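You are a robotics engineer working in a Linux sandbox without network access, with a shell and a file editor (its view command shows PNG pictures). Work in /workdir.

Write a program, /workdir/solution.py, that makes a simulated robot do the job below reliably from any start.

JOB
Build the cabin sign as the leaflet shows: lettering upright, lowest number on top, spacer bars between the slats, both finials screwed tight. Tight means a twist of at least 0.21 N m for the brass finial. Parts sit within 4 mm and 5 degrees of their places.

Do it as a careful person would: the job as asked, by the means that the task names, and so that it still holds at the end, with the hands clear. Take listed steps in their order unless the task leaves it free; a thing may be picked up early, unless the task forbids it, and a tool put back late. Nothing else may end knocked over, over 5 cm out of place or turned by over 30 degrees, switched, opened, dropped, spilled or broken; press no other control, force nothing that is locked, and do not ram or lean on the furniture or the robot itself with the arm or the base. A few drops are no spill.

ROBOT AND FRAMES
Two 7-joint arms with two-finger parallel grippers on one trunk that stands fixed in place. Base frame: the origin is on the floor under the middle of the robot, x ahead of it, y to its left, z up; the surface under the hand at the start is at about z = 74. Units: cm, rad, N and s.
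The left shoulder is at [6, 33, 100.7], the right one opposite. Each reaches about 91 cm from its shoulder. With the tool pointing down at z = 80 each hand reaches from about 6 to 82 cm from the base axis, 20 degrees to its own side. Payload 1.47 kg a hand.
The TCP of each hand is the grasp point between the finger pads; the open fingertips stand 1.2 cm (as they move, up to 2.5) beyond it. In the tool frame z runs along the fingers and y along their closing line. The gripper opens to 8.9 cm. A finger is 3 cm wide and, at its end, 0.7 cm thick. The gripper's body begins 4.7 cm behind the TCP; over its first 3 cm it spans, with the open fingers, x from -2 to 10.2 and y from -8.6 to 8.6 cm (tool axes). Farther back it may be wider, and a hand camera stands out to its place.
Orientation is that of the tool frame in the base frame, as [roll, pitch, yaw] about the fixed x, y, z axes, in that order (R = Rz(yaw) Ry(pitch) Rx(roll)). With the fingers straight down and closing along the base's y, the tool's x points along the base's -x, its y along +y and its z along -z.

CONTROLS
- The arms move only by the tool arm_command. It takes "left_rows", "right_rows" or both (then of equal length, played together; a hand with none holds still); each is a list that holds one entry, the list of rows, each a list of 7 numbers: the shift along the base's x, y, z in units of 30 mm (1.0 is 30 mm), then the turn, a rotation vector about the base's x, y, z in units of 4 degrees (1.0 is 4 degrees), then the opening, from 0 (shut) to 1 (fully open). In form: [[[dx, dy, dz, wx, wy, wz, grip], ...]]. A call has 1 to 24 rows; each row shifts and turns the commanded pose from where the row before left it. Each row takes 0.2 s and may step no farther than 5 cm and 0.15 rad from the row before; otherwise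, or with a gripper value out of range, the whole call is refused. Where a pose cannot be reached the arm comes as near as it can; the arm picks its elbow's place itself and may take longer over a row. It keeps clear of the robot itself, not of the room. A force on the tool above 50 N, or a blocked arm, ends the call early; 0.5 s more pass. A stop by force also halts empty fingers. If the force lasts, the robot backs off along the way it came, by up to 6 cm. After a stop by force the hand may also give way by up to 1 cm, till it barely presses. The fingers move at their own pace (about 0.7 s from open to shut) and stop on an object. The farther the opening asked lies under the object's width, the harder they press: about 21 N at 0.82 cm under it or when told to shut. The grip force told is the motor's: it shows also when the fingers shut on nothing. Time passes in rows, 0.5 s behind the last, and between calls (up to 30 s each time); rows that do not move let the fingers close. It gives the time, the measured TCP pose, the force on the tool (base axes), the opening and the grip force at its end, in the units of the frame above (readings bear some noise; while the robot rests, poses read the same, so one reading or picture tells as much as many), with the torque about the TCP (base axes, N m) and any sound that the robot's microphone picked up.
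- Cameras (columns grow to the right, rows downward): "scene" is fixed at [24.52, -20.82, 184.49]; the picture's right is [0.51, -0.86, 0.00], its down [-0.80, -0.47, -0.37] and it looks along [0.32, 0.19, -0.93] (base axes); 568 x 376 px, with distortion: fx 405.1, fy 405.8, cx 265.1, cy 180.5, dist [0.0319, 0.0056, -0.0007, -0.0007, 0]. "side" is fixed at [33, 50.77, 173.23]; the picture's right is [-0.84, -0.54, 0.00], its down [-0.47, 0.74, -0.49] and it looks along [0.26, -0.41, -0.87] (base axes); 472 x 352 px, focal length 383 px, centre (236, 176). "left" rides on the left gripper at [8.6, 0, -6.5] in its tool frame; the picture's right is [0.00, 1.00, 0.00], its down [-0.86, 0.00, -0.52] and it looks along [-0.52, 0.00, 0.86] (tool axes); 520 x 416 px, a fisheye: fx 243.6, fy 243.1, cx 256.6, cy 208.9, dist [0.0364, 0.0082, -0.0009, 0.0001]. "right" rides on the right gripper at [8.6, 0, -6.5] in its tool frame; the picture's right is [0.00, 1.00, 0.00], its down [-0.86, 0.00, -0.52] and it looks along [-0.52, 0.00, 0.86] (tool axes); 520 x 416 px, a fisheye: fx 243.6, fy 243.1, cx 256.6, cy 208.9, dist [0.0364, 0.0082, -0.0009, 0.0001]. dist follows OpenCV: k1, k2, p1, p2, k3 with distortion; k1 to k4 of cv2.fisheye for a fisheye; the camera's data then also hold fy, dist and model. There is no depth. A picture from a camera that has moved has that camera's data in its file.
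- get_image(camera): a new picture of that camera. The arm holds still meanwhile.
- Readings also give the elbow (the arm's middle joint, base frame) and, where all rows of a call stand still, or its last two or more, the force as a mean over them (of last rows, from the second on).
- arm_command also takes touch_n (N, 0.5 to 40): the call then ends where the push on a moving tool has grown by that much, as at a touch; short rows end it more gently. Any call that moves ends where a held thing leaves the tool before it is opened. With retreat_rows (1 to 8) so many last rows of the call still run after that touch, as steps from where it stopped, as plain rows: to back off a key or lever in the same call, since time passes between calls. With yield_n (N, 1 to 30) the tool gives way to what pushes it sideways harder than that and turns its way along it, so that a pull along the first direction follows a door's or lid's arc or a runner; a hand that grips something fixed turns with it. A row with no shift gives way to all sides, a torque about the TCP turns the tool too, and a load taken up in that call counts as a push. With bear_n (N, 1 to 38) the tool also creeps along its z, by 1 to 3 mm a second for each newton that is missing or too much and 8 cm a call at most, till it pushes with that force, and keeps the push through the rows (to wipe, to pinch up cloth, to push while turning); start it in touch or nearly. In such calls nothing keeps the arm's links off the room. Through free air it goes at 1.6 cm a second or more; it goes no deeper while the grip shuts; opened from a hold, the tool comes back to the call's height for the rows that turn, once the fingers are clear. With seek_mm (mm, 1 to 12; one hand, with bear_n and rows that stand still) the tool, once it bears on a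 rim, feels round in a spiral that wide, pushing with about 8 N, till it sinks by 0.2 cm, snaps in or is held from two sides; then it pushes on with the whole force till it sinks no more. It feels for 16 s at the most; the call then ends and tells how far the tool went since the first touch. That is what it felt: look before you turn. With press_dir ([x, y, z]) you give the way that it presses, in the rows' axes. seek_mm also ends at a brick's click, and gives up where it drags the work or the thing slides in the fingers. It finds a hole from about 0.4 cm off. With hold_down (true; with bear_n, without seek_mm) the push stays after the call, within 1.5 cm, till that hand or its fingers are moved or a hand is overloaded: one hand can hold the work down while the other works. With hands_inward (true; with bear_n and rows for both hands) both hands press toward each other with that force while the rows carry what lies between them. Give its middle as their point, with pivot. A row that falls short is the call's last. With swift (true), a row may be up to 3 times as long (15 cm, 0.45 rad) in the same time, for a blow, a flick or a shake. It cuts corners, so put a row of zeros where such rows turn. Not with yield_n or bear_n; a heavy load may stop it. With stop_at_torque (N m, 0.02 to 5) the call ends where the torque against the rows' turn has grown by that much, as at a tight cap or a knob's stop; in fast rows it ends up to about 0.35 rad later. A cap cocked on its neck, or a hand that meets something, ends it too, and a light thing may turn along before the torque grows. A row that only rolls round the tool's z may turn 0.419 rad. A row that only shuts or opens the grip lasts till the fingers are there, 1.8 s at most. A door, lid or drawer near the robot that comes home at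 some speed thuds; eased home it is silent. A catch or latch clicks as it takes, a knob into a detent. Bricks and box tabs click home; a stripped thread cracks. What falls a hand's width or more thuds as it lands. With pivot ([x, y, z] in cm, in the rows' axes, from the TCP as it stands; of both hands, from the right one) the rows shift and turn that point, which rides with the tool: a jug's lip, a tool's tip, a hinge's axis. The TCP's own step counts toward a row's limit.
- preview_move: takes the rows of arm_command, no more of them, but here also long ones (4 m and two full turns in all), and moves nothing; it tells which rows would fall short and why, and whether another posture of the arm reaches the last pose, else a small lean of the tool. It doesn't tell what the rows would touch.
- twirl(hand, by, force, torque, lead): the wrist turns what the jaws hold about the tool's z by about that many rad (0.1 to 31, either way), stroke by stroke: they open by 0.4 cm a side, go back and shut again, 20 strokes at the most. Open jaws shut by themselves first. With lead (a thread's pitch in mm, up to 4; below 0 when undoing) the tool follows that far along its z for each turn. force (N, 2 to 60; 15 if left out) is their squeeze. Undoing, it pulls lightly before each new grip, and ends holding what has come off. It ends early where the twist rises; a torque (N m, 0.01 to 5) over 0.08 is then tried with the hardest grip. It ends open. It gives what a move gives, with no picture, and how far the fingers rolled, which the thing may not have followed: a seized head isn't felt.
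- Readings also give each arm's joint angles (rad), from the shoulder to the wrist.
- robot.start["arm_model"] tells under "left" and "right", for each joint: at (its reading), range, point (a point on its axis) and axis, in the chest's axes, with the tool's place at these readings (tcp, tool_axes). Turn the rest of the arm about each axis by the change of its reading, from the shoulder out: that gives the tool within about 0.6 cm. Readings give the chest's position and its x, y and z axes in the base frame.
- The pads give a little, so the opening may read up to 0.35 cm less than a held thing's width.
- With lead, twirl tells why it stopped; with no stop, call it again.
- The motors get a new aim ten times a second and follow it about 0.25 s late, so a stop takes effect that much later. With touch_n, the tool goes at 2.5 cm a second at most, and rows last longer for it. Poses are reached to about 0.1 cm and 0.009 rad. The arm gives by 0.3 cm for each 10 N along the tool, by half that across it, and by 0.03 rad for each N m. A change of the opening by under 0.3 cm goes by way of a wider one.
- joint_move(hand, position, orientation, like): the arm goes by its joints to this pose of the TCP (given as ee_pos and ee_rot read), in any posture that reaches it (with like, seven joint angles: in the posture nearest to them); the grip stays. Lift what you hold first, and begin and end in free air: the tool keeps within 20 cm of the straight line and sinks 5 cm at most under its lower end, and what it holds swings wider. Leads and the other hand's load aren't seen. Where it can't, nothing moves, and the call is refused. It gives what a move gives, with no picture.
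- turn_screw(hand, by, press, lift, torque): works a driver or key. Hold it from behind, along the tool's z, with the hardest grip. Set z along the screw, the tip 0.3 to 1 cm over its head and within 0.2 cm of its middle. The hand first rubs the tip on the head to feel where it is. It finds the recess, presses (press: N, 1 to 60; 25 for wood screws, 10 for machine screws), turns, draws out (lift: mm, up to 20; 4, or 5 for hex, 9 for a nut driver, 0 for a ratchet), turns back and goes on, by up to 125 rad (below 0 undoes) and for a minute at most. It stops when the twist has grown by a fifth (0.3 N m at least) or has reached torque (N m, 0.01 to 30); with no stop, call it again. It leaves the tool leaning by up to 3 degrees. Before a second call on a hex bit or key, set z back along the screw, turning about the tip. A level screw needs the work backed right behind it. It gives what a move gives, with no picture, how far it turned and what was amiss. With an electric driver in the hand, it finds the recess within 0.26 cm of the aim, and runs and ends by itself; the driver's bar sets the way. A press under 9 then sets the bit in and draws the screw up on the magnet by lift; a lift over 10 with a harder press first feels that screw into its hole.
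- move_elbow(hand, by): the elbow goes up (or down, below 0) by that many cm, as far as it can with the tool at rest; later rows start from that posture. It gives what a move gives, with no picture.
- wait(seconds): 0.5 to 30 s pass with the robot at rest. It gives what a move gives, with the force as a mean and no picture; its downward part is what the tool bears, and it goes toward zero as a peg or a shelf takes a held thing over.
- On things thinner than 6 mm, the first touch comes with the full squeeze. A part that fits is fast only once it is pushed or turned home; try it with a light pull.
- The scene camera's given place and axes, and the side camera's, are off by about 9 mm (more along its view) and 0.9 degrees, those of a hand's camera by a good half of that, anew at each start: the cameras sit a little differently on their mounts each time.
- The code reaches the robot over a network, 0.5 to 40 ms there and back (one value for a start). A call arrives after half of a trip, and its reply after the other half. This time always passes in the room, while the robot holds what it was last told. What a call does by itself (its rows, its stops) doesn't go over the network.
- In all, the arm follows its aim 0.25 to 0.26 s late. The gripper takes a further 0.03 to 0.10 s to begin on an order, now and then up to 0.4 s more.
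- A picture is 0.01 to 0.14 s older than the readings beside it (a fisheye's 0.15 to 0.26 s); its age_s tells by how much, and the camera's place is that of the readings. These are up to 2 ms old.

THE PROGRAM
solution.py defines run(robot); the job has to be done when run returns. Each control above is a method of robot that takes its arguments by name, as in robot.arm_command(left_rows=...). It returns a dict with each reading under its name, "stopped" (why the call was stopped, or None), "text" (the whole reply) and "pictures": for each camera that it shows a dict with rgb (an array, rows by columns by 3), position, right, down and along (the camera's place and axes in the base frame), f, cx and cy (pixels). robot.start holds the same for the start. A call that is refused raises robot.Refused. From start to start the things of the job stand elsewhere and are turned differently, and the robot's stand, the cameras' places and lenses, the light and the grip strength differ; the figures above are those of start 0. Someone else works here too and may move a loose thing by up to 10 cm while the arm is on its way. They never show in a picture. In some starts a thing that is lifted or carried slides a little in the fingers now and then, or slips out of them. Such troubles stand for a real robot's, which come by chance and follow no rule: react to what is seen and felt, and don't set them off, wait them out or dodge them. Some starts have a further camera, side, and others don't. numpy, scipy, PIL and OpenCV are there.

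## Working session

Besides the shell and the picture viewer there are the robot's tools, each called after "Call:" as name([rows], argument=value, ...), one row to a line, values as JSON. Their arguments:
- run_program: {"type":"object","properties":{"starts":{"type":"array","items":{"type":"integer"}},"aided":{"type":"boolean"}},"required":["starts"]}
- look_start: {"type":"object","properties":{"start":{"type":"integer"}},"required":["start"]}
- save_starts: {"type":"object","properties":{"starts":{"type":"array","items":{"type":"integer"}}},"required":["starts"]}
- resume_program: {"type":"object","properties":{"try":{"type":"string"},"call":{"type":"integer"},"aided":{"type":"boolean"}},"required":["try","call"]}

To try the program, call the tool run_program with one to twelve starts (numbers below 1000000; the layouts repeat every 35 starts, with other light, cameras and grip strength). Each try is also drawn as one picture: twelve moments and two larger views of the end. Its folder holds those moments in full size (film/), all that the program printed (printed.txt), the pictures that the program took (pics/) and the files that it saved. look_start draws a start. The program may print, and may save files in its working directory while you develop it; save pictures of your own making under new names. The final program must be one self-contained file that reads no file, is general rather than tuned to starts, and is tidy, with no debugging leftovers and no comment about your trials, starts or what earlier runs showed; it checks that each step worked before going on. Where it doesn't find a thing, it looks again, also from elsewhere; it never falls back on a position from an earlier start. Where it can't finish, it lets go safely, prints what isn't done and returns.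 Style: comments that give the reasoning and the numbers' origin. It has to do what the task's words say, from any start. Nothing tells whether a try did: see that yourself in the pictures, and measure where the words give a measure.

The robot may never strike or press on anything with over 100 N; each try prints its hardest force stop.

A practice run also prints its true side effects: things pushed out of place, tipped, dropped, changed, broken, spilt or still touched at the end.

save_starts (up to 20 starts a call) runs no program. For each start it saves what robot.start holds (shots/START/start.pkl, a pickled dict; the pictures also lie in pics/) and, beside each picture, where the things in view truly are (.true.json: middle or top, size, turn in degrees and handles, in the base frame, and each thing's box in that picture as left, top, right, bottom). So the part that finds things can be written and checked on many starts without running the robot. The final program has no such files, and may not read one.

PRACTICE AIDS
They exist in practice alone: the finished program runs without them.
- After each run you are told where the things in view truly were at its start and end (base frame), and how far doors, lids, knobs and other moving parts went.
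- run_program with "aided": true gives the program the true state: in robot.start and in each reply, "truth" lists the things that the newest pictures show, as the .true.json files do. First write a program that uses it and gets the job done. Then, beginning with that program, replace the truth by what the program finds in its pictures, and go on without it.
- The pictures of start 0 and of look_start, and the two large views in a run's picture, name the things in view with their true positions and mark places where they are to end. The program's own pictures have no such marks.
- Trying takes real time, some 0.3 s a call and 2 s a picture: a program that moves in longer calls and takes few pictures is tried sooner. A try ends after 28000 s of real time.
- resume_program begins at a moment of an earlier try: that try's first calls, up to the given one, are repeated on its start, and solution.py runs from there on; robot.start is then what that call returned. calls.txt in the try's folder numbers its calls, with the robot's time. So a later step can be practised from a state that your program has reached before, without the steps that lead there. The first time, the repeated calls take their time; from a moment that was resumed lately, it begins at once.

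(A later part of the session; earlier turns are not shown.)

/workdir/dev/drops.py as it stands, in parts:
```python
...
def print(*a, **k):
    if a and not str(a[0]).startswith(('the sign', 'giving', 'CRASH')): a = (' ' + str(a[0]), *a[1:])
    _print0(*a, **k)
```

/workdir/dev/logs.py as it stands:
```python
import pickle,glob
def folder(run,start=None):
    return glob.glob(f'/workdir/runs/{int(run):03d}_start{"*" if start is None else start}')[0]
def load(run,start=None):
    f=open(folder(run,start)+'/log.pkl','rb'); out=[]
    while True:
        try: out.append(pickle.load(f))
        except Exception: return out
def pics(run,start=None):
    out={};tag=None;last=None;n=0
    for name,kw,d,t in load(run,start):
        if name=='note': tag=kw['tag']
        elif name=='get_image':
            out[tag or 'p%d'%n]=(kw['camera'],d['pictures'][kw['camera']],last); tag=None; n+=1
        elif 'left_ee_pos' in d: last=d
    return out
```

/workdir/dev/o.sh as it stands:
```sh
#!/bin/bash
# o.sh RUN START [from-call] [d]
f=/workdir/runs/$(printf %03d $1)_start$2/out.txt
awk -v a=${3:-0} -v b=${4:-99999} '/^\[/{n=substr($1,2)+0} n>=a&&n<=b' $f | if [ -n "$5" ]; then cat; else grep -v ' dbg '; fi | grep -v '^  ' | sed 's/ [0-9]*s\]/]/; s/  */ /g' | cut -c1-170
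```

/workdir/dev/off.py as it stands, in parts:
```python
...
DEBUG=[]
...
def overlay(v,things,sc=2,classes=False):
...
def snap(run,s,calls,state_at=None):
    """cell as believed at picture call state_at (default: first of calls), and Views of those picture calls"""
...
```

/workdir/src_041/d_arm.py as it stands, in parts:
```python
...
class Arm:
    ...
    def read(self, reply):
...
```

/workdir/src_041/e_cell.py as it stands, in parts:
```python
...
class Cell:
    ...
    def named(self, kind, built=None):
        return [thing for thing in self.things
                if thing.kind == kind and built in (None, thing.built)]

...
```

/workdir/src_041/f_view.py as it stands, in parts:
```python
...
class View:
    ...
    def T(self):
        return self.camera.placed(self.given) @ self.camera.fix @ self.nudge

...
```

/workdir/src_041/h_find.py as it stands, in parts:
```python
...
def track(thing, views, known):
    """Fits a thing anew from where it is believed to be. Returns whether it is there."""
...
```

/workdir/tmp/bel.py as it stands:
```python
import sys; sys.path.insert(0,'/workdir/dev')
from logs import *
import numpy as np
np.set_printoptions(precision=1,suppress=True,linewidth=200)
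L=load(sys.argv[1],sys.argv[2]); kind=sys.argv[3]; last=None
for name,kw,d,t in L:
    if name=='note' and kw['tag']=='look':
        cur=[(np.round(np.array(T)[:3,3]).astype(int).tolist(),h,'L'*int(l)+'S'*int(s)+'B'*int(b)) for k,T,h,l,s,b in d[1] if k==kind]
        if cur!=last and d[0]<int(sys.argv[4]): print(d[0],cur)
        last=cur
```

Call:
run_program(starts=[1084,152,2000,2001,2002,2003,2004,2005,2006,2008,2009,2010])

```text
start 1084: the program ran to its end; ended at 1220 s after 565 calls; force stops 0; side effects: none; picture: runs/041_start1084/film.png
truly, at the start (base frame, cm): sign plinth middle [45.5, 6.7, 75.8], turned 79.0 degrees; grooved post middle [76.4, -4.3, 85.3], turned 157.0 degrees; grooved post middle [73.3, 4.8, 75.7], turned -114.0 degrees; blue name slat middle [52.3, -25.0, 76.6], turned -180.0 degrees; spacer bar middle [52.5, 47.3, 76.2], turned 178.0 degrees; red name slat middle [52.3, -15.8, 76.6], turned -180.0 degrees; spacer bar middle [52.3, 43.8, 76.2], turned 178.0 degrees; black name slat middle [58.5, -35.7, 75.0], turned 170.0 degrees; spacer bar middle [52.2, 40.2, 76.2], turned 178.0 degrees; green name slat middle [52.3, -20.4, 76.6], turned -180.0 degrees; top rail middle [55.4, 34.2, 76.2], turned 178.0 degrees; brass finial middle [68.9, 45.7, 76.9], turned 88.0 degrees; brass finial middle [68.6, 39.5, 76.9], turned 88.0 degrees; spacer board middle [55.7, 40.0, 74.8], turned -92.0 degrees; cabin sign leaflet middle [85.5, 39.3, 87.3], turned -86.0 degrees; slat board middle [55.8, -22.7, 75.5], turned -90.0 degrees
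truly, at the end (base frame, cm): sign plinth middle [45.5, 6.7, 75.8], turned 79.0 degrees; grooved post middle [43.1, -6.1, 86.7], turned 76.0 degrees; grooved post middle [47.9, 19.5, 86.7], turned -103.0 degrees; blue name slat middle [45.5, 6.6, 79.4], turned -100.0 degrees; spacer bar middle [45.5, 6.7, 91.4], turned -100.0 degrees; red name slat middle [45.5, 6.7, 84.2], turned -100.0 degrees; spacer bar middle [45.5, 6.6, 86.6], turned 80.0 degrees; black name slat middle [45.5, 6.6, 89.0], turned 80.0 degrees; spacer bar middle [45.5, 6.6, 81.8], turned -100.0 degrees; green name slat middle [45.5, 6.7, 93.8], turned -100.0 degrees; top rail middle [45.5, 6.6, 96.4], turned -100.0 degrees; brass finial middle [43.1, -6.1, 99.1], turned -173.0 degrees; brass finial middle [47.9, 19.5, 99.1], turned 95.0 degrees; green plaque middle [27.1, -65.0, 95.7], turned -180.0 degrees; lacquer spray can middle [-7.0, -62.0, 103.8], turned -180.0 degrees
truly, parts that move: lacquer spray button slides from 0 (shut) to 3 (open) mm: -0 at the start, -0 to -0 on the way, -0 at the end
[467] the finial did not go in; trying again
[488] the finial is tightened to 0.33 N m
[516] the finial has been moved to a free spot
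[539] the finial did not go in; trying again
[560] the finial is tightened to 0.33 N m
[563] the sign is built
[565] end; cpu 224 s, wall 2014 s

start 152: the program ran to its end; ended at 1250 s after 595 calls; force stops 0; side effects: none; picture: runs/041_start152/film.png
truly, at the start (base frame, cm): sign plinth middle [67.2, 7.4, 75.8], turned 82.0 degrees; grooved post middle [80.6, 9.0, 75.7], turned 28.0 degrees; grooved post middle [66.2, -34.4, 76.2], turned 81.0 degrees; blue name slat middle [57.4, -24.6, 76.6], turned -177.0 degrees; spacer bar middle [58.3, 45.2, 76.2], turned 179.0 degrees; red name slat middle [57.0, -15.4, 76.6], turned -177.0 degrees; spacer bar middle [58.3, 41.6, 76.2], turned 179.0 degrees; black name slat middle [57.6, -29.2, 76.6], turned -177.0 degrees; spacer bar middle [58.2, 38.0, 76.2], turned 179.0 degrees; green name slat middle [57.2, -20.0, 76.6], turned -177.0 degrees; top rail middle [61.7, 54.8, 74.6], turned 167.0 degrees; brass finial middle [74.8, 44.0, 76.9], turned 89.0 degrees; brass finial middle [74.7, 37.8, 76.9], turned 89.0 degrees; slat board middle [60.8, -22.1, 75.5], turned -87.0 degrees
truly, at the end (base frame, cm): sign plinth middle [60.7, 7.2, 75.8], turned 67.0 degrees; grooved post middle [55.7, -4.6, 86.7], turned 65.0 degrees; grooved post middle [65.8, 19.2, 86.7], turned -116.0 degrees; blue name slat middle [60.7, 7.2, 79.4], turned -113.0 degrees; spacer bar middle [60.8, 7.3, 91.4], turned 67.0 degrees; red name slat middle [60.7, 7.2, 84.2], turned 67.0 degrees; spacer bar middle [60.8, 7.3, 86.6], turned 67.0 degrees; black name slat middle [60.7, 7.2, 89.0], turned -113.0 degrees; spacer bar middle [60.7, 7.2, 81.8], turned 67.0 degrees; green name slat middle [60.7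, 7.3, 93.8], turned -113.0 degrees; top rail middle [60.8, 7.3, 96.4], turned 67.0 degrees; brass finial middle [55.7, -4.6, 99.1], turned -29.0 degrees; brass finial middle [65.8, 19.2, 99.1], turned -83.0 degrees; green plaque middle [32.1, -65.0, 95.7], turned -180.0 degrees
[53] drawing the plinth 3 cm nearer
[74] drawing the plinth 10 cm nearer
[413] the spacer did not go in; trying again
[545] the finial is tightened to 0.33 N m
[589] the finial is tightened to 0.33 N m
[592] the sign is built
[595] end; cpu 198 s, wall 2088 s

start 2000: the program ran to its end; ended at 1332 s after 615 calls; force stops 0; side effects: none; picture: runs/041_start2000/film.png
truly, at the start (base frame, cm): sign plinth middle [63.9, -1.7, 75.8], turned 3.0 degrees; grooved post middle [79.5, -23.4, 75.7], turned 175.0 degrees; grooved post middle [66.5, -38.2, 75.7], turned -74.0 degrees; blue name slat middle [56.4, -24.8, 76.6], turned 176.0 degrees; spacer bar middle [57.3, 45.5, 76.2], turned -180.0 degrees; red name slat middle [57.0, -15.6, 76.6], turned 176.0 degrees; spacer bar middle [57.3, 41.9, 76.2], turned -180.0 degrees; black name slat middle [56.0, -29.4, 76.6], turned 176.0 degrees; spacer bar middle [57.3, 38.3, 76.2], turned -180.0 degrees; green name slat middle [56.7, -20.2, 76.6], turned 176.0 degrees; top rail middle [60.8, 32.5, 76.2], turned -180.0 degrees; brass finial middle [73.8, 44.5, 76.9], turned 90.0 degrees; brass finial middle [73.8, 38.3, 76.9], turned 90.0 degrees; slat board middle [60.0, -22.7, 75.5], turned -94.0 degrees; spacer board middle [60.8, 38.3, 74.8], turned -90.0 degrees
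truly, at the end (base frame, cm): sign plinth middle [53.0, 8.9, 75.8], turned -74.0 degrees; grooved post middle [49.4, 21.4, 86.7], turned -76.0 degrees; grooved post middle [56.6, -3.5, 86.7], turned 103.0 degrees; blue name slat middle [52.9, 9.1, 79.4], turned -74.0 degrees; spacer bar middle [53.0, 9.0, 91.4], turned 106.0 degrees; red name slat middle [53.0, 8.9, 84.2], turned -74.0 degrees; spacer bar middle [53.0, 8.9, 86.6], turned 106.0 degrees; black name slat middle [53.0, 8.9, 89.0], turned -74.0 degrees; spacer bar middle [53.0, 8.9, 81.8], turned 106.0 degrees; green name slat middle [53.0, 9.0, 93.8], turned -74.0 degrees; top rail middle [53.0, 8.9, 96.4], turned 106.0 degrees; brass finial middle [56.6, -3.5, 99.1], turned -111.0 degrees; brass finial middle [49.4, 21.4, 99.1], turned -80.0 degrees; green plaque middle [32.0, -65.0, 95.7], turned 180.0 degrees; lacquer spray can middle [-2.0, -62.0, 103.8], turned 180.0 degrees
truly, parts that move: lacquer spray button slides from 0 (shut) to 3 (open) mm: -0 at the start, -0 to -0 on the way, -0 at the end
[50] drawing the plinth 20 cm nearer
[74] drawing the plinth 8 cm nearer
[95] drawing the plinth 8 cm nearer
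[562] the finial is tightened to 0.33 N m
[588] the finial did not go in; trying again
[609] the finial is tightened to 0.33 N m
[612] the sign is built
[615] end; cpu 213 s, wall 2120 s

start 2001: the program ran to its end; ended at 1368 s after 679 calls; force stops 0; side effects: none; picture: runs/041_start2001/film.png
truly, at the start (base frame, cm): sign plinth middle [63.4, 8.1, 75.8], turned 73.0 degrees; grooved post middle [42.5, -4.9, 85.3], turned -86.0 degrees; grooved post middle [79.3, -25.0, 75.7], turned -165.0 degrees; blue name slat middle [52.3, -25.0, 76.6], turned -180.0 degrees; spacer bar middle [52.3, 45.5, 76.2], turned -180.0 degrees; red name slat middle [52.3, -15.8, 76.6], turned -180.0 degrees; spacer bar middle [52.3, 41.9, 76.2], turned -180.0 degrees; black name slat middle [52.3, -29.6, 76.6], turned -180.0 degrees; spacer bar middle [52.3, 38.3, 76.2], turned -180.0 degrees; green name slat middle [52.3, -20.4, 76.6], turned -180.0 degrees; top rail middle [42.3, 16.6, 75.5], turned -102.0 degrees; brass finial middle [68.1, 45.4, 76.9], turned 73.0 degrees; brass finial middle [68.8, 38.3, 76.9], turned 90.0 degrees; spacer board middle [55.8, 38.3, 74.8], turned -90.0 degrees; slat board middle [55.8, -22.7, 75.5], turned -90.0 degrees; cabin sign leaflet middle [86.6, 36.2, 87.3], turned -94.0 degrees
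truly, at the end (base frame, cm): sign plinth middle [60.7, 5.5, 75.8], turned 65.0 degrees; grooved post middle [66.2, 17.3, 86.7], turned -117.0 degrees; grooved post middle [55.2, -6.3, 86.7], turned 62.0 degrees; blue name slat middle [60.7, 5.5, 79.4], turned -115.0 degrees; spacer bar middle [60.7, 5.4, 91.4], turned -115.0 degrees; red name slat middle [60.7, 5.4, 84.2], turned 65.0 degrees; spacer bar middle [60.7, 5.5, 86.6], turned 65.0 degrees; black name slat middle [60.7, 5.4, 89.0], turned -115.0 degrees; spacer bar middle [60.7, 5.5, 81.8], turned -115.0 degrees; green name slat middle [60.7, 5.5, 93.8], turned -115.0 degrees; top rail middle [60.7, 5.3, 96.4], turned -115.0 degrees; brass finial middle [55.2, -6.3, 99.1], turned -131.0 degrees; brass finial middle [66.2, 17.3, 99.1], turned -82.0 degrees; green plaque middle [27.1, -65.0, 95.7], turned -180.0 degrees; lacquer spray can middle [-7.0, -62.0, 103.8], turned -180.0 degrees
truly, parts that move: lacquer spray button slides from 0 (shut) to 3 (open) mm: -0 at the start, -0 to -0 on the way, -0 at the end
[49] drawing the plinth 5 cm nearer
[98] the post did not go in; trying again
[141] the post did not go in; trying again
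[150] the post did not go in; trying again
[159] the post did not go in; trying again
[170] the post did not go in; trying again
[179] the post did not go in; trying again
[627] the finial is tightened to 0.33 N m
[671] the finial is tightened to 0.33 N m
[674] the sign is built
[678] end; cpu 214 s, wall 2253 s

start 2002: the program ran to its end; ended at 1330 s after 606 calls; force stops 0; side effects: none; picture: runs/041_start2002/film.png
truly, at the start (base frame, cm): sign plinth middle [60.2, 1.1, 75.8], turned -83.0 degrees; grooved post middle [82.6, -9.6, 75.7], turned -1.0 degrees; grooved post middle [70.8, -41.8, 76.1], turned -67.0 degrees; blue name slat middle [57.3, -30.0, 76.6], turned -180.0 degrees; spacer bar middle [57.9, 40.2, 76.2], turned -178.0 degrees; red name slat middle [57.3, -20.8, 76.6], turned -180.0 degrees; spacer bar middle [58.0, 36.6, 76.2], turned -178.0 degrees; black name slat middle [57.3, -34.6, 76.6], turned -180.0 degrees; spacer bar middle [58.1, 33.0, 76.2], turned -178.0 degrees; green name slat middle [57.3, -25.4, 76.6], turned -180.0 degrees; top rail middle [76.4, 2.1, 74.6], turned 86.0 degrees; brass finial middle [74.4, 39.7, 76.9], turned 92.0 degrees; brass finial middle [75.1, 34.8, 76.9], turned -50.0 degrees; slat board middle [60.8, -27.7, 75.5], turned -90.0 degrees; spacer board middle [61.6, 33.1, 74.8], turned -88.0 degrees
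truly, at the end (base frame, cm): sign plinth middle [60.2, 1.1, 75.8], turned -83.0 degrees; grooved post middle [58.7, 14.0, 86.7], turned -86.0 degrees; grooved post middle [61.8, -11.8, 86.7], turned 94.0 degrees; blue name slat middle [60.2, 1.2, 79.4], turned -83.0 degrees; spacer bar middle [60.2, 1.2, 91.4], turned 97.0 degrees; red name slat middle [60.2, 1.1, 84.2], turned -83.0 degrees; spacer bar middle [60.2, 1.2, 86.6], turned 97.0 degrees; black name slat middle [60.2, 1.1, 89.0], turned 97.0 degrees; spacer bar middle [60.2, 1.1, 81.8], turned 97.0 degrees; green name slat middle [60.2, 1.2, 93.8], turned 97.0 degrees; top rail middle [60.3, 1.2, 96.4], turned 97.0 degrees; brass finial middle [61.8, -11.7, 99.1], turned 135.0 degrees; brass finial middle [58.7, 14.0, 99.1], turned 137.0 degrees; green plaque middle [32.0, -70.0, 95.7], turned 180.0 degrees; lacquer spray can middle [-2.0, -67.0, 103.8], turned 180.0 degrees
truly, parts that move: lacquer spray button slides from 0 (shut) to 3 (open) mm: -0 at the start, -0 to -0 on the way, -0 at the end
[483] the finial did not go in; trying again
[503] the finial is tightened to 0.33 N m
[559] the finial has been moved to a free spot
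[600] the finial is tightened to 0.33 N m
[603] the sign is built
[605] end; cpu 300 s, wall 2287 s

start 2003: the program ran to its end; ended at 988 s after 567 calls; force stops 0; side effects: none; picture: runs/041_start2003/film.png
truly, at the start (base frame, cm): sign plinth middle [60.9, -10.5, 75.8], turned -1.0 degrees; grooved post middle [85.5, -25.8, 75.7], turned 12.0 degrees; grooved post middle [56.6, -23.4, 75.7], turned -99.0 degrees; blue name slat middle [57.3, -40.0, 76.6], turned -180.0 degrees; spacer bar middle [56.8, 31.7, 76.2], turned -179.0 degrees; red name slat middle [57.3, -30.8, 76.6], turned -180.0 degrees; spacer bar middle [56.9, 28.1, 76.2], turned -179.0 degrees; black name slat middle [57.3, -44.6, 76.6], turned -180.0 degrees; spacer bar middle [56.9, 24.5, 76.2], turned -179.0 degrees; green name slat middle [57.3, -35.4, 76.6], turned -180.0 degrees; top rail middle [60.5, 18.8, 76.2], turned -179.0 degrees; brass finial middle [73.3, 31.0, 76.9], turned 91.0 degrees; brass finial middle [73.4, 24.8, 76.9], turned 91.0 degrees; spacer board middle [60.4, 24.6, 74.8], turned -89.0 degrees; slat board middle [60.8, -37.7, 75.5], turned -90.0 degrees
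truly, at the end (base frame, cm): sign plinth middle [56.5, -4.9, 75.8], turned -47.0 degrees; grooved post middle [65.4, -14.4, 86.7], turned 133.0 degrees; grooved post middle [47.7, 4.7, 86.7], turned -46.0 degrees; blue name slat middle [56.5, -4.8, 79.4], turned 133.0 degrees; spacer bar middle [56.8, 31.7, 76.2], turned -179.0 degrees; red name slat middle [56.5, -4.8, 84.2], turned -47.0 degrees; spacer bar middle [56.9, 28.1, 76.2], turned -179.0 degrees; black name slat middle [57.3, -44.6, 76.6], turned -180.0 degrees; spacer bar middle [56.7, -4.9, 81.8], turned 133.0 degrees; green name slat middle [57.3, -35.4, 76.6], turned -180.0 degrees; top rail middle [60.5, 18.8, 76.2], turned -179.0 degrees; brass finial middle [73.3, 31.0, 76.9], turned 91.0 degrees; brass finial middle [73.4, 24.8, 76.9], turned 91.0 degrees; spacer board middle [60.4, 24.6, 74.8], turned -89.0 degrees; cabin sign leaflet middle [91.0, 23.3, 87.3], turned -90.0 degrees; slat board middle [60.8, -37.7, 75.5], turned -90.0 degrees
truly, parts that move: lacquer spray button slides from 0 (shut) to 3 (open) mm: -0 at the start, -0 to -0 on the way, -0 at the end
[50] drawing the plinth 15 cm nearer
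[72] drawing the plinth 6 cm nearer
[567] CRASH RuntimeError('dev cap')
[567] end; cpu 271 s, wall 1588 s

start 2004: the program ran to its end; ended at 1298 s after 593 calls; force stops 0; side effects: none; picture: runs/041_start2004/film.png
truly, at the start (base frame, cm): sign plinth middle [58.3, -0.8, 75.8], turned -91.0 degrees; grooved post middle [83.0, -0.7, 75.7], turned 134.0 degrees; grooved post middle [82.9, -10.6, 75.7], turned -149.0 degrees; blue name slat middle [52.3, -35.0, 76.6], turned 180.0 degrees; spacer bar middle [52.9, 36.0, 76.2], turned 178.0 degrees; red name slat middle [52.3, -25.8, 76.6], turned 180.0 degrees; spacer bar middle [52.8, 32.4, 76.2], turned 178.0 degrees; black name slat middle [54.7, -44.9, 75.8], turned 178.0 degrees; spacer bar middle [52.6, 28.8, 76.2], turned 178.0 degrees; green name slat middle [52.3, -30.4, 76.6], turned 180.0 degrees; top rail middle [55.9, 22.9, 76.2], turned 178.0 degrees; brass finial middle [71.2, 35.8, 76.9], turned -165.0 degrees; brass finial middle [69.1, 28.1, 76.9], turned 88.0 degrees; spacer board middle [56.1, 28.7, 74.8], turned -92.0 degrees; slat board middle [55.8, -32.7, 75.5], turned -90.0 degrees
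truly, at the end (base frame, cm): sign plinth middle [58.3, -0.8, 75.8], turned -91.0 degrees; grooved post middle [58.6, 12.2, 86.7], turned -94.0 degrees; grooved post middle [58.0, -13.8, 86.7], turned 86.0 degrees; blue name slat middle [58.3, -0.9, 79.4], turned -91.0 degrees; spacer bar middle [58.3, -0.7, 91.4], turned 89.0 degrees; red name slat middle [58.3, -0.8, 84.2], turned -91.0 degrees; spacer bar middle [58.3, -0.7, 86.6], turned 89.0 degrees; black name slat middle [58.3, -0.8, 89.0], turned -91.0 degrees; spacer bar middle [58.3, -0.9, 81.8], turned 89.0 degrees; green name slat middle [58.3, -0.8, 93.8], turned -91.0 degrees; top rail middle [58.4, -0.8, 96.4], turned 89.0 degrees; brass finial middle [58.0, -13.8, 99.1], turned 85.0 degrees; brass finial middle [58.6, 12.2, 99.1], turned -92.0 degrees; green plaque middle [27.0, -75.0, 95.7], turned 180.0 degrees
truly, parts that move: lacquer spray button slides from 0 (shut) to 3 (open) mm: -0 at the start, -0 to -0 on the way, -0 at the end
[519] the finial is tightened to 0.33 N m
[546] the finial has been moved to a free spot
[588] the finial is tightened to 0.33 N m
[591] the sign is built
[593] end; cpu 253 s, wall 2121 s

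start 2005: the program ran to its end; ended at 1237 s after 573 calls; force stops 0; side effects: none; picture: runs/041_start2005/film.png
truly, at the start (base frame, cm): sign plinth middle [54.9, 2.7, 75.8], turned -68.0 degrees; grooved post middle [86.8, -34.2, 75.7], turned 85.0 degrees; grooved post middle [78.4, -22.4, 75.7], turned 37.0 degrees; blue name slat middle [52.3, -30.0, 76.6], turned -180.0 degrees; spacer bar middle [51.5, 40.5, 76.2], turned -180.0 degrees; red name slat middle [52.3, -20.8, 76.6], turned -180.0 degrees; spacer bar middle [51.5, 36.9, 76.2], turned -180.0 degrees; black name slat middle [52.3, -34.6, 76.6], turned -180.0 degrees; spacer bar middle [51.5, 33.3, 76.2], turned -180.0 degrees; green name slat middle [52.3, -25.4, 76.6], turned -180.0 degrees; top rail middle [55.1, 27.6, 76.2], turned -180.0 degrees; brass finial middle [68.0, 39.7, 76.9], turned 90.0 degrees; brass finial middle [68.0, 33.5, 76.9], turned 90.0 degrees; spacer board middle [55.0, 33.4, 74.8], turned -90.0 degrees; slat board middle [55.8, -27.7, 75.5], turned -90.0 degrees
truly, at the end (base frame, cm): sign plinth middle [54.9, 2.7, 75.8], turned -68.0 degrees; grooved post middle [59.8, -9.4, 86.7], turned 108.0 degrees; grooved post middle [50.1, 14.7, 86.7], turned -71.0 degrees; blue name slat middle [55.0, 2.7, 79.4], turned -68.0 degrees; spacer bar middle [55.0, 2.6, 91.4], turned 112.0 degrees; red name slat middle [54.9, 2.7, 84.2], turned 112.0 degrees; spacer bar middle [54.9, 2.7, 86.6], turned 112.0 degrees; black name slat middle [54.9, 2.7, 89.0], turned 112.0 degrees; spacer bar middle [55.0, 2.6, 81.8], turned 112.0 degrees; green name slat middle [54.9, 2.7, 93.8], turned 112.0 degrees; top rail middle [55.0, 2.8, 96.4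], turned 112.0 degrees; brass finial middle [59.8, -9.4, 99.1], turned 37.0 degrees; brass finial middle [50.1, 14.7, 99.1], turned 97.0 degrees; green plaque middle [27.0, -70.0, 95.7], turned 180.0 degrees
[224] the spacer did not go in; trying again
[500] the finial is tightened to 0.33 N m
[527] the finial has been moved to a free spot
[568] the finial is tightened to 0.33 N m
[571] the sign is built
[573] end; cpu 237 s, wall 2162 s

start 2006: the program ran to its end; ended at 1539 s after 768 calls; force stops 0; side effects: none; picture: runs/041_start2006/film.png
truly, at the start (base frame, cm): sign plinth middle [65.2, 4.2, 75.8], turned -92.0 degrees; grooved post middle [54.3, -7.6, 75.7], turned 3.0 degrees; grooved post middle [79.2, -18.6, 75.7], turned 4.0 degrees; blue name slat middle [57.3, -30.0, 76.6], turned -180.0 degrees; spacer bar middle [58.4, 41.6, 76.2], turned 178.0 degrees; red name slat middle [57.3, -20.8, 76.6], turned -180.0 degrees; spacer bar middle [58.3, 38.0, 76.2], turned 178.0 degrees; black name slat middle [63.3, -40.7, 75.8], turned 5.0 degrees; spacer bar middle [58.1, 34.4, 76.2], turned 178.0 degrees; green name slat middle [57.3, -25.4, 76.6], turned -180.0 degrees; top rail middle [61.4, 28.4, 76.2], turned 178.0 degrees; brass finial middle [76.4, 41.2, 76.9], turned -151.0 degrees; brass finial middle [74.6, 33.7, 76.9], turned 88.0 degrees; spacer board middle [61.6, 34.2, 74.8], turned -92.0 degrees; slat board middle [60.8, -27.7, 75.5], turned -90.0 degrees
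truly, at the end (base frame, cm): sign plinth middle [57.6, 4.1, 75.8], turned -112.0 degrees; grooved post middle [52.9, -7.9, 86.7], turned 66.0 degrees; grooved post middle [62.4, 16.2, 86.7], turned -114.0 degrees; blue name slat middle [57.6, 4.1, 79.4], turned -111.0 degrees; spacer bar middle [57.6, 4.0, 91.4], turned -111.0 degrees; red name slat middle [57.6, 4.2, 84.2], turned -111.0 degrees; spacer bar middle [57.6, 4.0, 86.6], turned 69.0 degrees; black name slat middle [57.6, 4.1, 89.0], turned 69.0 degrees; spacer bar middle [57.6, 4.1, 81.8], turned -111.0 degrees; green name slat middle [57.6, 4.0, 93.8], turned -111.0 degrees; top rail middle [57.6, 4.1, 96.4], turned 69.0 degrees; brass finial middle [62.4, 16.1, 99.1], turned 29.0 degrees; brass finial middle [52.9, -7.9, 99.1], turned 68.0 degrees; green plaque middle [32.1, -70.0, 95.7], turned -180.0 degrees
[52] drawing the plinth 3 cm nearer
[91] the post has been moved to a free spot
[91] drawing the plinth 12 cm nearer
[138] the post did not go in; trying again
[692] the finial did not go in; trying again
[713] the finial is tightened to 0.33 N m
[740] the finial did not go in; trying again
[761] the finial is tightened to 0.33 N m
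[764] the sign is built
[767] end; cpu 259 s, wall 2432 s

start 2008: the program ran to its end; ended at 1719 s after 927 calls; force stops 0; side effects: none; picture: runs/041_start2008/film.png
truly, at the start (base frame, cm): sign plinth middle [69.4, 7.4, 75.8], turned 5.0 degrees; grooved post middle [61.4, -10.2, 76.1], turned 99.0 degrees; grooved post middle [75.8, -22.4, 76.1], turned -170.0 degrees; blue name slat middle [52.3, -25.0, 76.6], turned -180.0 degrees; spacer bar middle [52.4, 46.5, 76.2], turned -179.0 degrees; red name slat middle [52.3, -15.8, 76.6], turned -180.0 degrees; spacer bar middle [52.5, 42.9, 76.2], turned -179.0 degrees; black name slat middle [57.0, -35.3, 74.6], turned 3.0 degrees; spacer bar middle [52.5, 39.3, 76.2], turned -179.0 degrees; green name slat middle [52.3, -20.4, 76.6], turned -180.0 degrees; top rail middle [56.1, 33.5, 76.2], turned -179.0 degrees; brass finial middle [68.9, 45.6, 76.9], turned 91.0 degrees; brass finial middle [68.2, 39.3, 76.9], turned 16.0 degrees; slat board middle [55.8, -22.7, 75.5], turned -90.0 degrees; spacer board middle [56.0, 39.3, 74.8], turned -89.0 degrees
truly, at the end (base frame, cm): sign plinth middle [54.0, 8.5, 75.8], turned 27.0 degrees; grooved post middle [65.5, 14.5, 86.7], turned -156.0 degrees; grooved post middle [42.5, 2.6, 86.7], turned 24.0 degrees; blue name slat middle [54.0, 8.5, 79.4], turned -152.0 degrees; spacer bar middle [54.0, 8.6, 91.4], turned -152.0 degrees; red name slat middle [54.0, 8.5, 84.2], turned -152.0 degrees; spacer bar middle [54.0, 8.5, 86.6], turned -152.0 degrees; black name slat middle [54.0, 8.6, 89.0], turned -152.0 degrees; spacer bar middle [54.0, 8.5, 81.8], turned -152.0 degrees; green name slat middle [53.9, 8.6, 93.8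], turned -152.0 degrees; top rail middle [53.9, 8.6, 96.4], turned -153.0 degrees; brass finial middle [65.5, 14.5, 99.1], turned -73.0 degrees; brass finial middle [42.5, 2.6, 99.1], turned -162.0 degrees; green plaque middle [27.0, -65.0, 95.7], turned 180.0 degrees
[49] drawing the plinth 10 cm nearer
[70] drawing the plinth 4 cm nearer
[91] drawing the plinth 8 cm nearer
[209] the post did not go in; trying again
[253] the slat 18 did not go in; trying again
[441] the spacer did not go in; trying again
[558] the finial did not go in; trying again
[565] the finial did not go in; trying again
[572] the finial did not go in; trying again
[581] the finial did not go in; trying again
[588] the finial did not go in; trying again
[604] the finial did not go in; trying again
[611] the finial did not go in; trying again
[618] the finial did not go in; trying again
[627] the finial did not go in; trying again
[634] the finial did not go in; trying again
[641] the finial did not go in; trying again
[648] the finial did not go in; trying again
[655] the finial did not go in; trying again
[665] the finial did not go in; trying again
[693] the finial did not go in; trying again
[700] the finial did not go in; trying again
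[707] the finial did not go in; trying again
[716] the finial did not go in; trying again
[723] the finial did not go in; trying again
[739] the finial did not go in; trying again
[755] the finial did not go in; trying again
[762] the finial did not go in; trying again
[780] the finial did not go in; trying again
[787] the finial did not go in; trying again
[794] the finial did not go in; trying again
[801] the finial did not go in; trying again
[808] the finial did not go in; trying again
[817] the finial did not go in; trying again
[843] the finial has been moved to a free spot
[882] the finial is tightened to 0.33 N m
[922] the finial is tightened to 0.33 N m
[925] the sign is built
[927] end; cpu 256 s, wall 2801 s

start 2009: the program ran to its end; ended at 1288 s after 616 calls; force stops 0; side effects: none; picture: runs/041_start2009/film.png
truly, at the start (base frame, cm): sign plinth middle [69.8, 11.3, 75.8], turned -4.0 degrees; grooved post middle [76.3, -9.0, 75.7], turned -127.0 degrees; grooved post middle [77.3, 0.1, 75.7], turned -117.0 degrees; blue name slat middle [52.3, -20.0, 76.6], turned -180.0 degrees; spacer bar middle [52.0, 51.3, 76.2], turned 177.0 degrees; red name slat middle [52.3, -10.8, 76.6], turned -180.0 degrees; spacer bar middle [51.8, 47.7, 76.2], turned 177.0 degrees; black name slat middle [52.3, -24.6, 76.6], turned -180.0 degrees; spacer bar middle [51.6, 44.1, 76.2], turned 177.0 degrees; green name slat middle [52.3, -15.4, 76.6], turned -180.0 degrees; top rail middle [54.8, 38.1, 76.2], turned 177.0 degrees; brass finial middle [68.4, 49.5, 76.9], turned 87.0 degrees; brass finial middle [68.1, 43.3, 76.9], turned 87.0 degrees; slat board middle [55.8, -17.7, 75.5], turned -90.0 degrees; spacer board middle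 [55.1, 43.9, 74.8], turned -93.0 degrees
truly, at the end (base frame, cm): sign plinth middle [53.1, 15.6, 75.8], turned 0.0 degrees; grooved post middle [66.1, 15.5, 86.7], turned 177.0 degrees; grooved post middle [40.1, 15.6, 86.7], turned -3.0 degrees; blue name slat middle [53.1, 15.6, 79.4], turned 180.0 degrees; spacer bar middle [53.0, 15.6, 91.4], turned -180.0 degrees; red name slat middle [53.1, 15.6, 84.2], turned -180.0 degrees; spacer bar middle [53.1, 15.6, 86.6], turned -180.0 degrees; black name slat middle [53.1, 15.6, 89.0], turned -180.0 degrees; spacer bar middle [53.1, 15.6, 81.8], turned 180.0 degrees; green name slat middle [53.1, 15.5, 93.8], turned -180.0 degrees; top rail middle [53.1, 15.6, 96.4], turned -180.0 degrees; brass finial middle [66.1, 15.5, 99.1], turned 127.0 degrees; brass finial middle [40.1, 15.6, 99.1], turned 66.0 degrees; green plaque middle [27.1, -60.0, 95.7], turned -180.0 degrees; lacquer spray can middle [-7.0, -57.0, 103.8], turned -180.0 degrees
truly, parts that move: lacquer spray button slides from 0 (shut) to 3 (open) mm: -0 at the start, -0 to -0 on the way, -0 at the end
[50] drawing the plinth 15 cm nearer
[75] drawing the plinth 5 cm nearer
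[217] the post did not go in; trying again
[226] the post did not go in; trying again
[570] the finial is tightened to 0.33 N m
[610] the finial is tightened to 0.33 N m
[613] the sign is built
[616] end; cpu 209 s, wall 2109 s

start 2010: the program ran to its end; ended at 2170 s after 1084 calls; force stops 0; side effects: none; picture: runs/041_start2010/film.png
truly, at the start (base frame, cm): sign plinth middle [57.2, -0.3, 75.8], turned -92.0 degrees; grooved post middle [77.5, -38.6, 76.1], turned -38.0 degrees; grooved post middle [75.1, -18.5, 75.7], turned -159.0 degrees; blue name slat middle [52.3, -35.0, 76.6], turned -180.0 degrees; spacer bar middle [52.3, 35.5, 76.2], turned -180.0 degrees; red name slat middle [52.3, -25.8, 76.6], turned -180.0 degrees; spacer bar middle [52.3, 31.9, 76.2], turned -180.0 degrees; black name slat middle [51.1, -45.1, 75.8], turned -177.0 degrees; spacer bar middle [52.3, 28.3, 76.2], turned -180.0 degrees; green name slat middle [52.3, -30.4, 76.6], turned -180.0 degrees; top rail middle [43.8, 9.5, 75.6], turned -97.0 degrees; brass finial middle [68.8, 34.5, 76.9], turned 90.0 degrees; brass finial middle [68.8, 28.3, 76.9], turned 90.0 degrees; spacer board middle [55.8, 28.3, 74.8], turned -90.0 degrees; slat board middle [55.8, -32.7, 75.5], turned -90.0 degrees
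truly, at the end (base frame, cm): sign plinth middle [57.2, -0.3, 75.8], turned -92.0 degrees; grooved post middle [57.6, 12.6, 86.7], turned -95.0 degrees; grooved post middle [56.8, -13.3, 86.7], turned 85.0 degrees; blue name slat middle [57.2, -0.2, 79.4], turned -92.0 degrees; spacer bar middle [57.2, -0.3, 91.4], turned 89.0 degrees; red name slat middle [57.2, -0.3, 84.2], turned -91.0 degrees; spacer bar middle [57.2, -0.4, 86.6], turned 89.0 degrees; black name slat middle [57.2, -0.3, 89.0], turned -91.0 degrees; spacer bar middle [57.2, -0.3, 81.8], turned 88.0 degrees; green name slat middle [57.2, -0.3, 93.8], turned -91.0 degrees; top rail middle [57.2, -0.3, 96.4], turned -92.0 degrees; brass finial middle [56.8, -13.3, 99.1], turned 144.0 degrees; brass finial middle [57.6, 12.6, 99.1], turned -134.0 degrees; green plaque middle [27.1, -75.0, 95.7], turned -180.0 degrees
truly, parts that move: lacquer spray button slides from 0 (shut) to 3 (open) mm: -0 at the start, -0 to -0 on the way, -0 at the end
[590] the finial has been moved to a free spot
[611] the finial has been moved to a free spot
[638] the finial did not go in; trying again
[645] the finial did not go in; trying again
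[652] the finial did not go in; trying again
[662] the finial did not go in; trying again
[669] the finial did not go in; trying again
[685] the finial did not go in; trying again
[692] the finial did not go in; trying again
[699] the finial did not go in; trying again
[708] the finial did not go in; trying again
[724] the finial did not go in; trying again
[731] the finial did not go in; trying again
[738] the finial did not go in; trying again
[745] the finial did not go in; trying again
[754] the finial did not go in; trying again
[782] the finial did not go in; trying again
[789] the finial did not go in; trying again
[796] the finial did not go in; trying again
[814] the finial did not go in; trying again
[821] the finial did not go in; trying again
[837] the finial did not go in; trying again
[853] the finial did not go in; trying again
[860] the finial did not go in; trying again
[870] the finial did not go in; trying again
[877] the finial did not go in; trying again
[884] the finial did not go in; trying again
[891] the finial did not go in; trying again
[898] the finial did not go in; trying again
[908] the finial did not go in; trying again
[935] the finial has been moved to a free spot
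[978] the finial is tightened to 0.33 N m
[1035] the finial has been moved to a free spot
[1077] the finial is tightened to 0.33 N m
[1080] the sign is built
[1082] end; cpu 601 s, wall 3506 s
```

```bash
cd /workdir && export OMP_NUM_THREADS=1 && dev/o.sh 41 2003 270 | grep -v 'off \|at 0.3\|entered\|seat ' | head -30; python tmp/bel.py 41 2003 spacer 450; grep 'dbg spacer \[' runs/041_start2003/out.txt | head -12 | cut -c1-170
```

```text
[315] built True [ 0.08 -0.04 0. ] [ 0.11 0.02 -0.07]
[315] == checkpoint blue
[349] built True [ 0.04 0.11 -0.14] [-0. -0.52 -0.17]
[349] == checkpoint spacer
[352] the spacer is not where it was
[366] review spacer [56.96 24.57 76.2 ] True lost
[366] == checkpoint spacer
[378] the spacer is not where it was
[391] review spacer [56.98 24.57 76.2 ] True lost
[391] == checkpoint spacer
[403] the spacer is not where it was
[416] review spacer [56.97 24.59 76.2 ] True lost
[416] == checkpoint spacer
[458] built True [ 0.06 0.02 -0.01] [ 0. -0.21 -0.02]
[458] == checkpoint red
[492] built True [-0.02 0.02 -0.12] [-0. -0.55 -0.39]
[492] == checkpoint spacer
[495] the spacer is not where it was
[507] review spacer [56.89 28.21 76.2 ] True lost
[507] == checkpoint spacer
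[519] the spacer is not where it was
[531] review spacer [56.9 28.22 76.2 ] True lost
[531] == checkpoint spacer
[543] the spacer is not where it was
[555] review spacer [56.9 28.21 76.2 ] True lost
[555] == checkpoint spacer
[567] the spacer is not where it was
[567] Traceback (most recent call last):
RuntimeError: dev cap

5 []
38 [([57, 25, 76], None, 'L'), ([57, 28, 76], None, 'L'), ([57, 32, 76], None, 'L')]
53 [([57, 25, 76], None, 'LS'), ([57, 28, 76], None, 'LS'), ([57, 32, 76], None, 'LS')]
358 [([56, 25, 76], None, 'LS'), ([57, 28, 76], None, 'LS'), ([57, 32, 76], None, 'LS')]
369 [([57, 25, 76], None, 'L'), ([57, 28, 76], None, 'LS'), ([57, 32, 76], None, 'LS')]
378 [([57, 25, 76], None, 'LS'), ([57, 28, 76], None, 'LS'), ([57, 32, 76], None, 'LS')]
383 [([55, 25, 76], None, 'LS'), ([57, 28, 76], None, 'LS'), ([57, 32, 76], None, 'LS')]
394 [([57, 25, 76], None, 'L'), ([57, 28, 76], None, 'LS'), ([57, 32, 76], None, 'LS')]
403 [([57, 25, 76], None, 'LS'), ([57, 28, 76], None, 'LS'), ([57, 32, 76], None, 'LS')]
408 [([55, 25, 76], None, 'LS'), ([57, 28, 76], None, 'LS'), ([57, 32, 76], None, 'LS')]
419 [([57, 25, 76], None, 'L'), ([57, 28, 76], None, 'LS'), ([57, 32, 76], None, 'LS')]
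428 [([57, 25, 76], None, 'LS'), ([57, 28, 76], None, 'LS'), ([57, 32, 76], None, 'LS')]
439 [([3, 0, 2], 'left', 'S'), ([57, 28, 76], None, 'LS'), ([57, 32, 76], None, 'LS')]
[35 179s]       dbg spacer [0.3  0.93]
[35 181s]       dbg spacer [0.3  0.93]
[35 183s]       dbg spacer [0.3  0.91]
[375 1157s]       dbg spacer [0.77 0.75]
[400 1223s]       dbg spacer [0.78 0.75]
[425 1272s]       dbg spacer [0.78 0.75]
[516 1484s]       dbg spacer [0.86 0.83]
[540 1532s]       dbg spacer [0.87 0.84]
[564 1577s]       dbg spacer [0.87 0.84]
```

```bash
cd /workdir && dev/o.sh 41 2008 535 604 | grep -v 'at 0.3' | cut -c1-150;  echo; dev/o.sh 41 2010 611 670 | grep -v 'at 0.3' | cut -c1-150
```

```text
[535] review plinth [53.98 8.62 75.79] True lost
[535] plinth is [53.98 8.62 75.79] [-88.99 -45.62]
[535] == checkpoint finial
[551] off [0.14 0.03 2.14] turn [-0.04 -0.04 -0.35] hold [-0.03 0.14 1.17] mouths [65.5 14.56]
[555] off [0.01 0.05 2.46] turn [-0.04 -0.05 0.14] hold [-0.03 0.15 1.17] mouths [65.5 14.53]
[558] entered [-0.1 -0.04 0.04] [ 0. -0.4 0.3]
[558] the finial did not go in; trying again
[562] off [0.04 0.02 2.34] turn [-0.06 -0.05 -0.36] hold [-0.06 0.16 1.2 ] mouths [65.49 14.52]
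[565] entered [-0.03 0.05 -0. ] [-0.3 0.8 0.6]
[565] the finial did not go in; trying again
[569] off [-0.1 0.09 2.38] turn [-0.32 0.34 -0.34] hold [-0.06 0.17 1.2 ] mouths [65.51 14.52]
[572] entered [ 0.19 -0.2 0.03] [0. 0.2 0.1]
[572] the finial did not go in; trying again
[578] off [-0.14 0.13 2.41] turn [-0.1 -0.08 0.16] hold [-0.05 0.09 1.23] mouths [65.53 14.44]
[581] entered [-0.07 0.11 -0.01] [-0.1 -0.4 1. ]
[581] the finial did not go in; trying again
[585] off [0.07 0.03 2.36] turn [-0.11 -0.15 0.16] hold [-0.04 0.08 1.23] mouths [65.54 14.44]
[588] entered [ 0.15 -0.01 -0. ] [0.2 0.1 1.3]
[588] the finial did not go in; trying again
[592] off [0.03 0.08 2.39] turn [-0.21 0.16 -0.12] hold [-0.04 0.07 1.22] mouths [65.54 14.43]
[595] entered [-0.14 -0.17 -0.34] [-0.2 0.4 0.6]
[599] pull 0.5 [ 0.82 -0.04 -0.87]
[600] no thread None
[603] pull 0.5 [-0.1 -0.08 -0.5 ]
[604] the finial did not go in; trying again

[611] the finial has been moved to a free spot
[611] == checkpoint finial
[631] off [-0.1 0.03 2.19] turn [-0.13 -0.12 0.12] hold [-0.07 0.06 1.12] mouths [ 56.8 -13.3]
[635] off [ 0.04 -0.03 2.43] turn [-0.15 -0.11 -0.4 ] hold [-0.08 0.02 1.12] mouths [ 56.81 -13.27]
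[638] entered [-0.06 0.1 0.03] [-0.4 0.8 1. ]
[638] the finial did not go in; trying again
[642] off [-0.06 -0.01 2.37] turn [-0.29 -0.08 0.03] hold [-0.11 0.02 1.15] mouths [ 56.78 -13.3 ]
[645] entered [0.04 0.08 0.01] [-1.3 1.2 0.9]
[645] the finial did not go in; trying again
[649] off [-0.04 -0.1 2.3 ] turn [0.12 0.08 0. ] hold [-0.11 0.02 1.16] mouths [ 56.79 -13.31]
[652] entered [ 0.21 -0.01 -0.03] [-0.1 0.6 0.9]
[652] the finial did not go in; trying again
[659] off [-0.09 0.03 2.47] turn [-0.43 0.01 -0.46] hold [-0.1 0.05 1.13] mouths [ 56.82 -13.3 ]
[662] entered [-0.11 0.11 0.02] [-0.6 -0.3 -0.6]
[662] the finial did not go in; trying again
[666] off [ 0.16 -0.07 2.37] turn [-0.05 0.14 0.08] hold [-0.13 0.04 1.15] mouths [ 56.75 -13.31]
[669] entered [ 0.02 0.11 -0.02] [-0.6 0.8 0. ]
[669] the finial did not go in; trying again
```

```bash
cd /workdir && export OMP_NUM_THREADS=1 && dev/o.sh 41 2003 352 352 d;  dev/o.sh 41 2003 378 378 d; dev/o.sh 41 2003 495 495 d; cat > tmp/v2003.py <<'E'
exec(open('/workdir/dev/off.py').read())
c,(v,)=snap(41,2003,[378]); t=c.named('spacer')[0]
a=overlay(v,[t],2); print(t.T[:3,3]); track(t,[v],c.things); print(t.T[:3,3],DEBUG); b=overlay(v,[t],2,True)
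M=Image.new('RGB',(2080,832)); M.paste(a,(0,0)); M.paste(b,(1040,0)); M.resize((1664,666)).save('/workdir/tmp/a.png')
E
python tmp/v2003.py
```

```text
[352] dbg track spacer [41.6 0.86 0.32]
[352] dbg -> [41.9 0.87 0.81] [1.44 0. ]
[352] the spacer is not where it was
[378] dbg track spacer [41.75 0.86 0.3 ]
[378] dbg -> [42.32 0.87 0.81] [1.44 0. ]
[378] the spacer is not where it was
[495] dbg track spacer [42.12 0.87 0.29]
[495] dbg -> [42.44 0.88 0.81] [1.46 0. ]
[495] the spacer is not where it was
[56.93 24.58 76.2 ]
[55.49 24.54 76.2 ] [('track', 'spacer', array([41.75,  0.86,  0.3 ])), ('   ->', array([42.32,  0.87,  0.81]), array([1.44, 0.  ]))]
```

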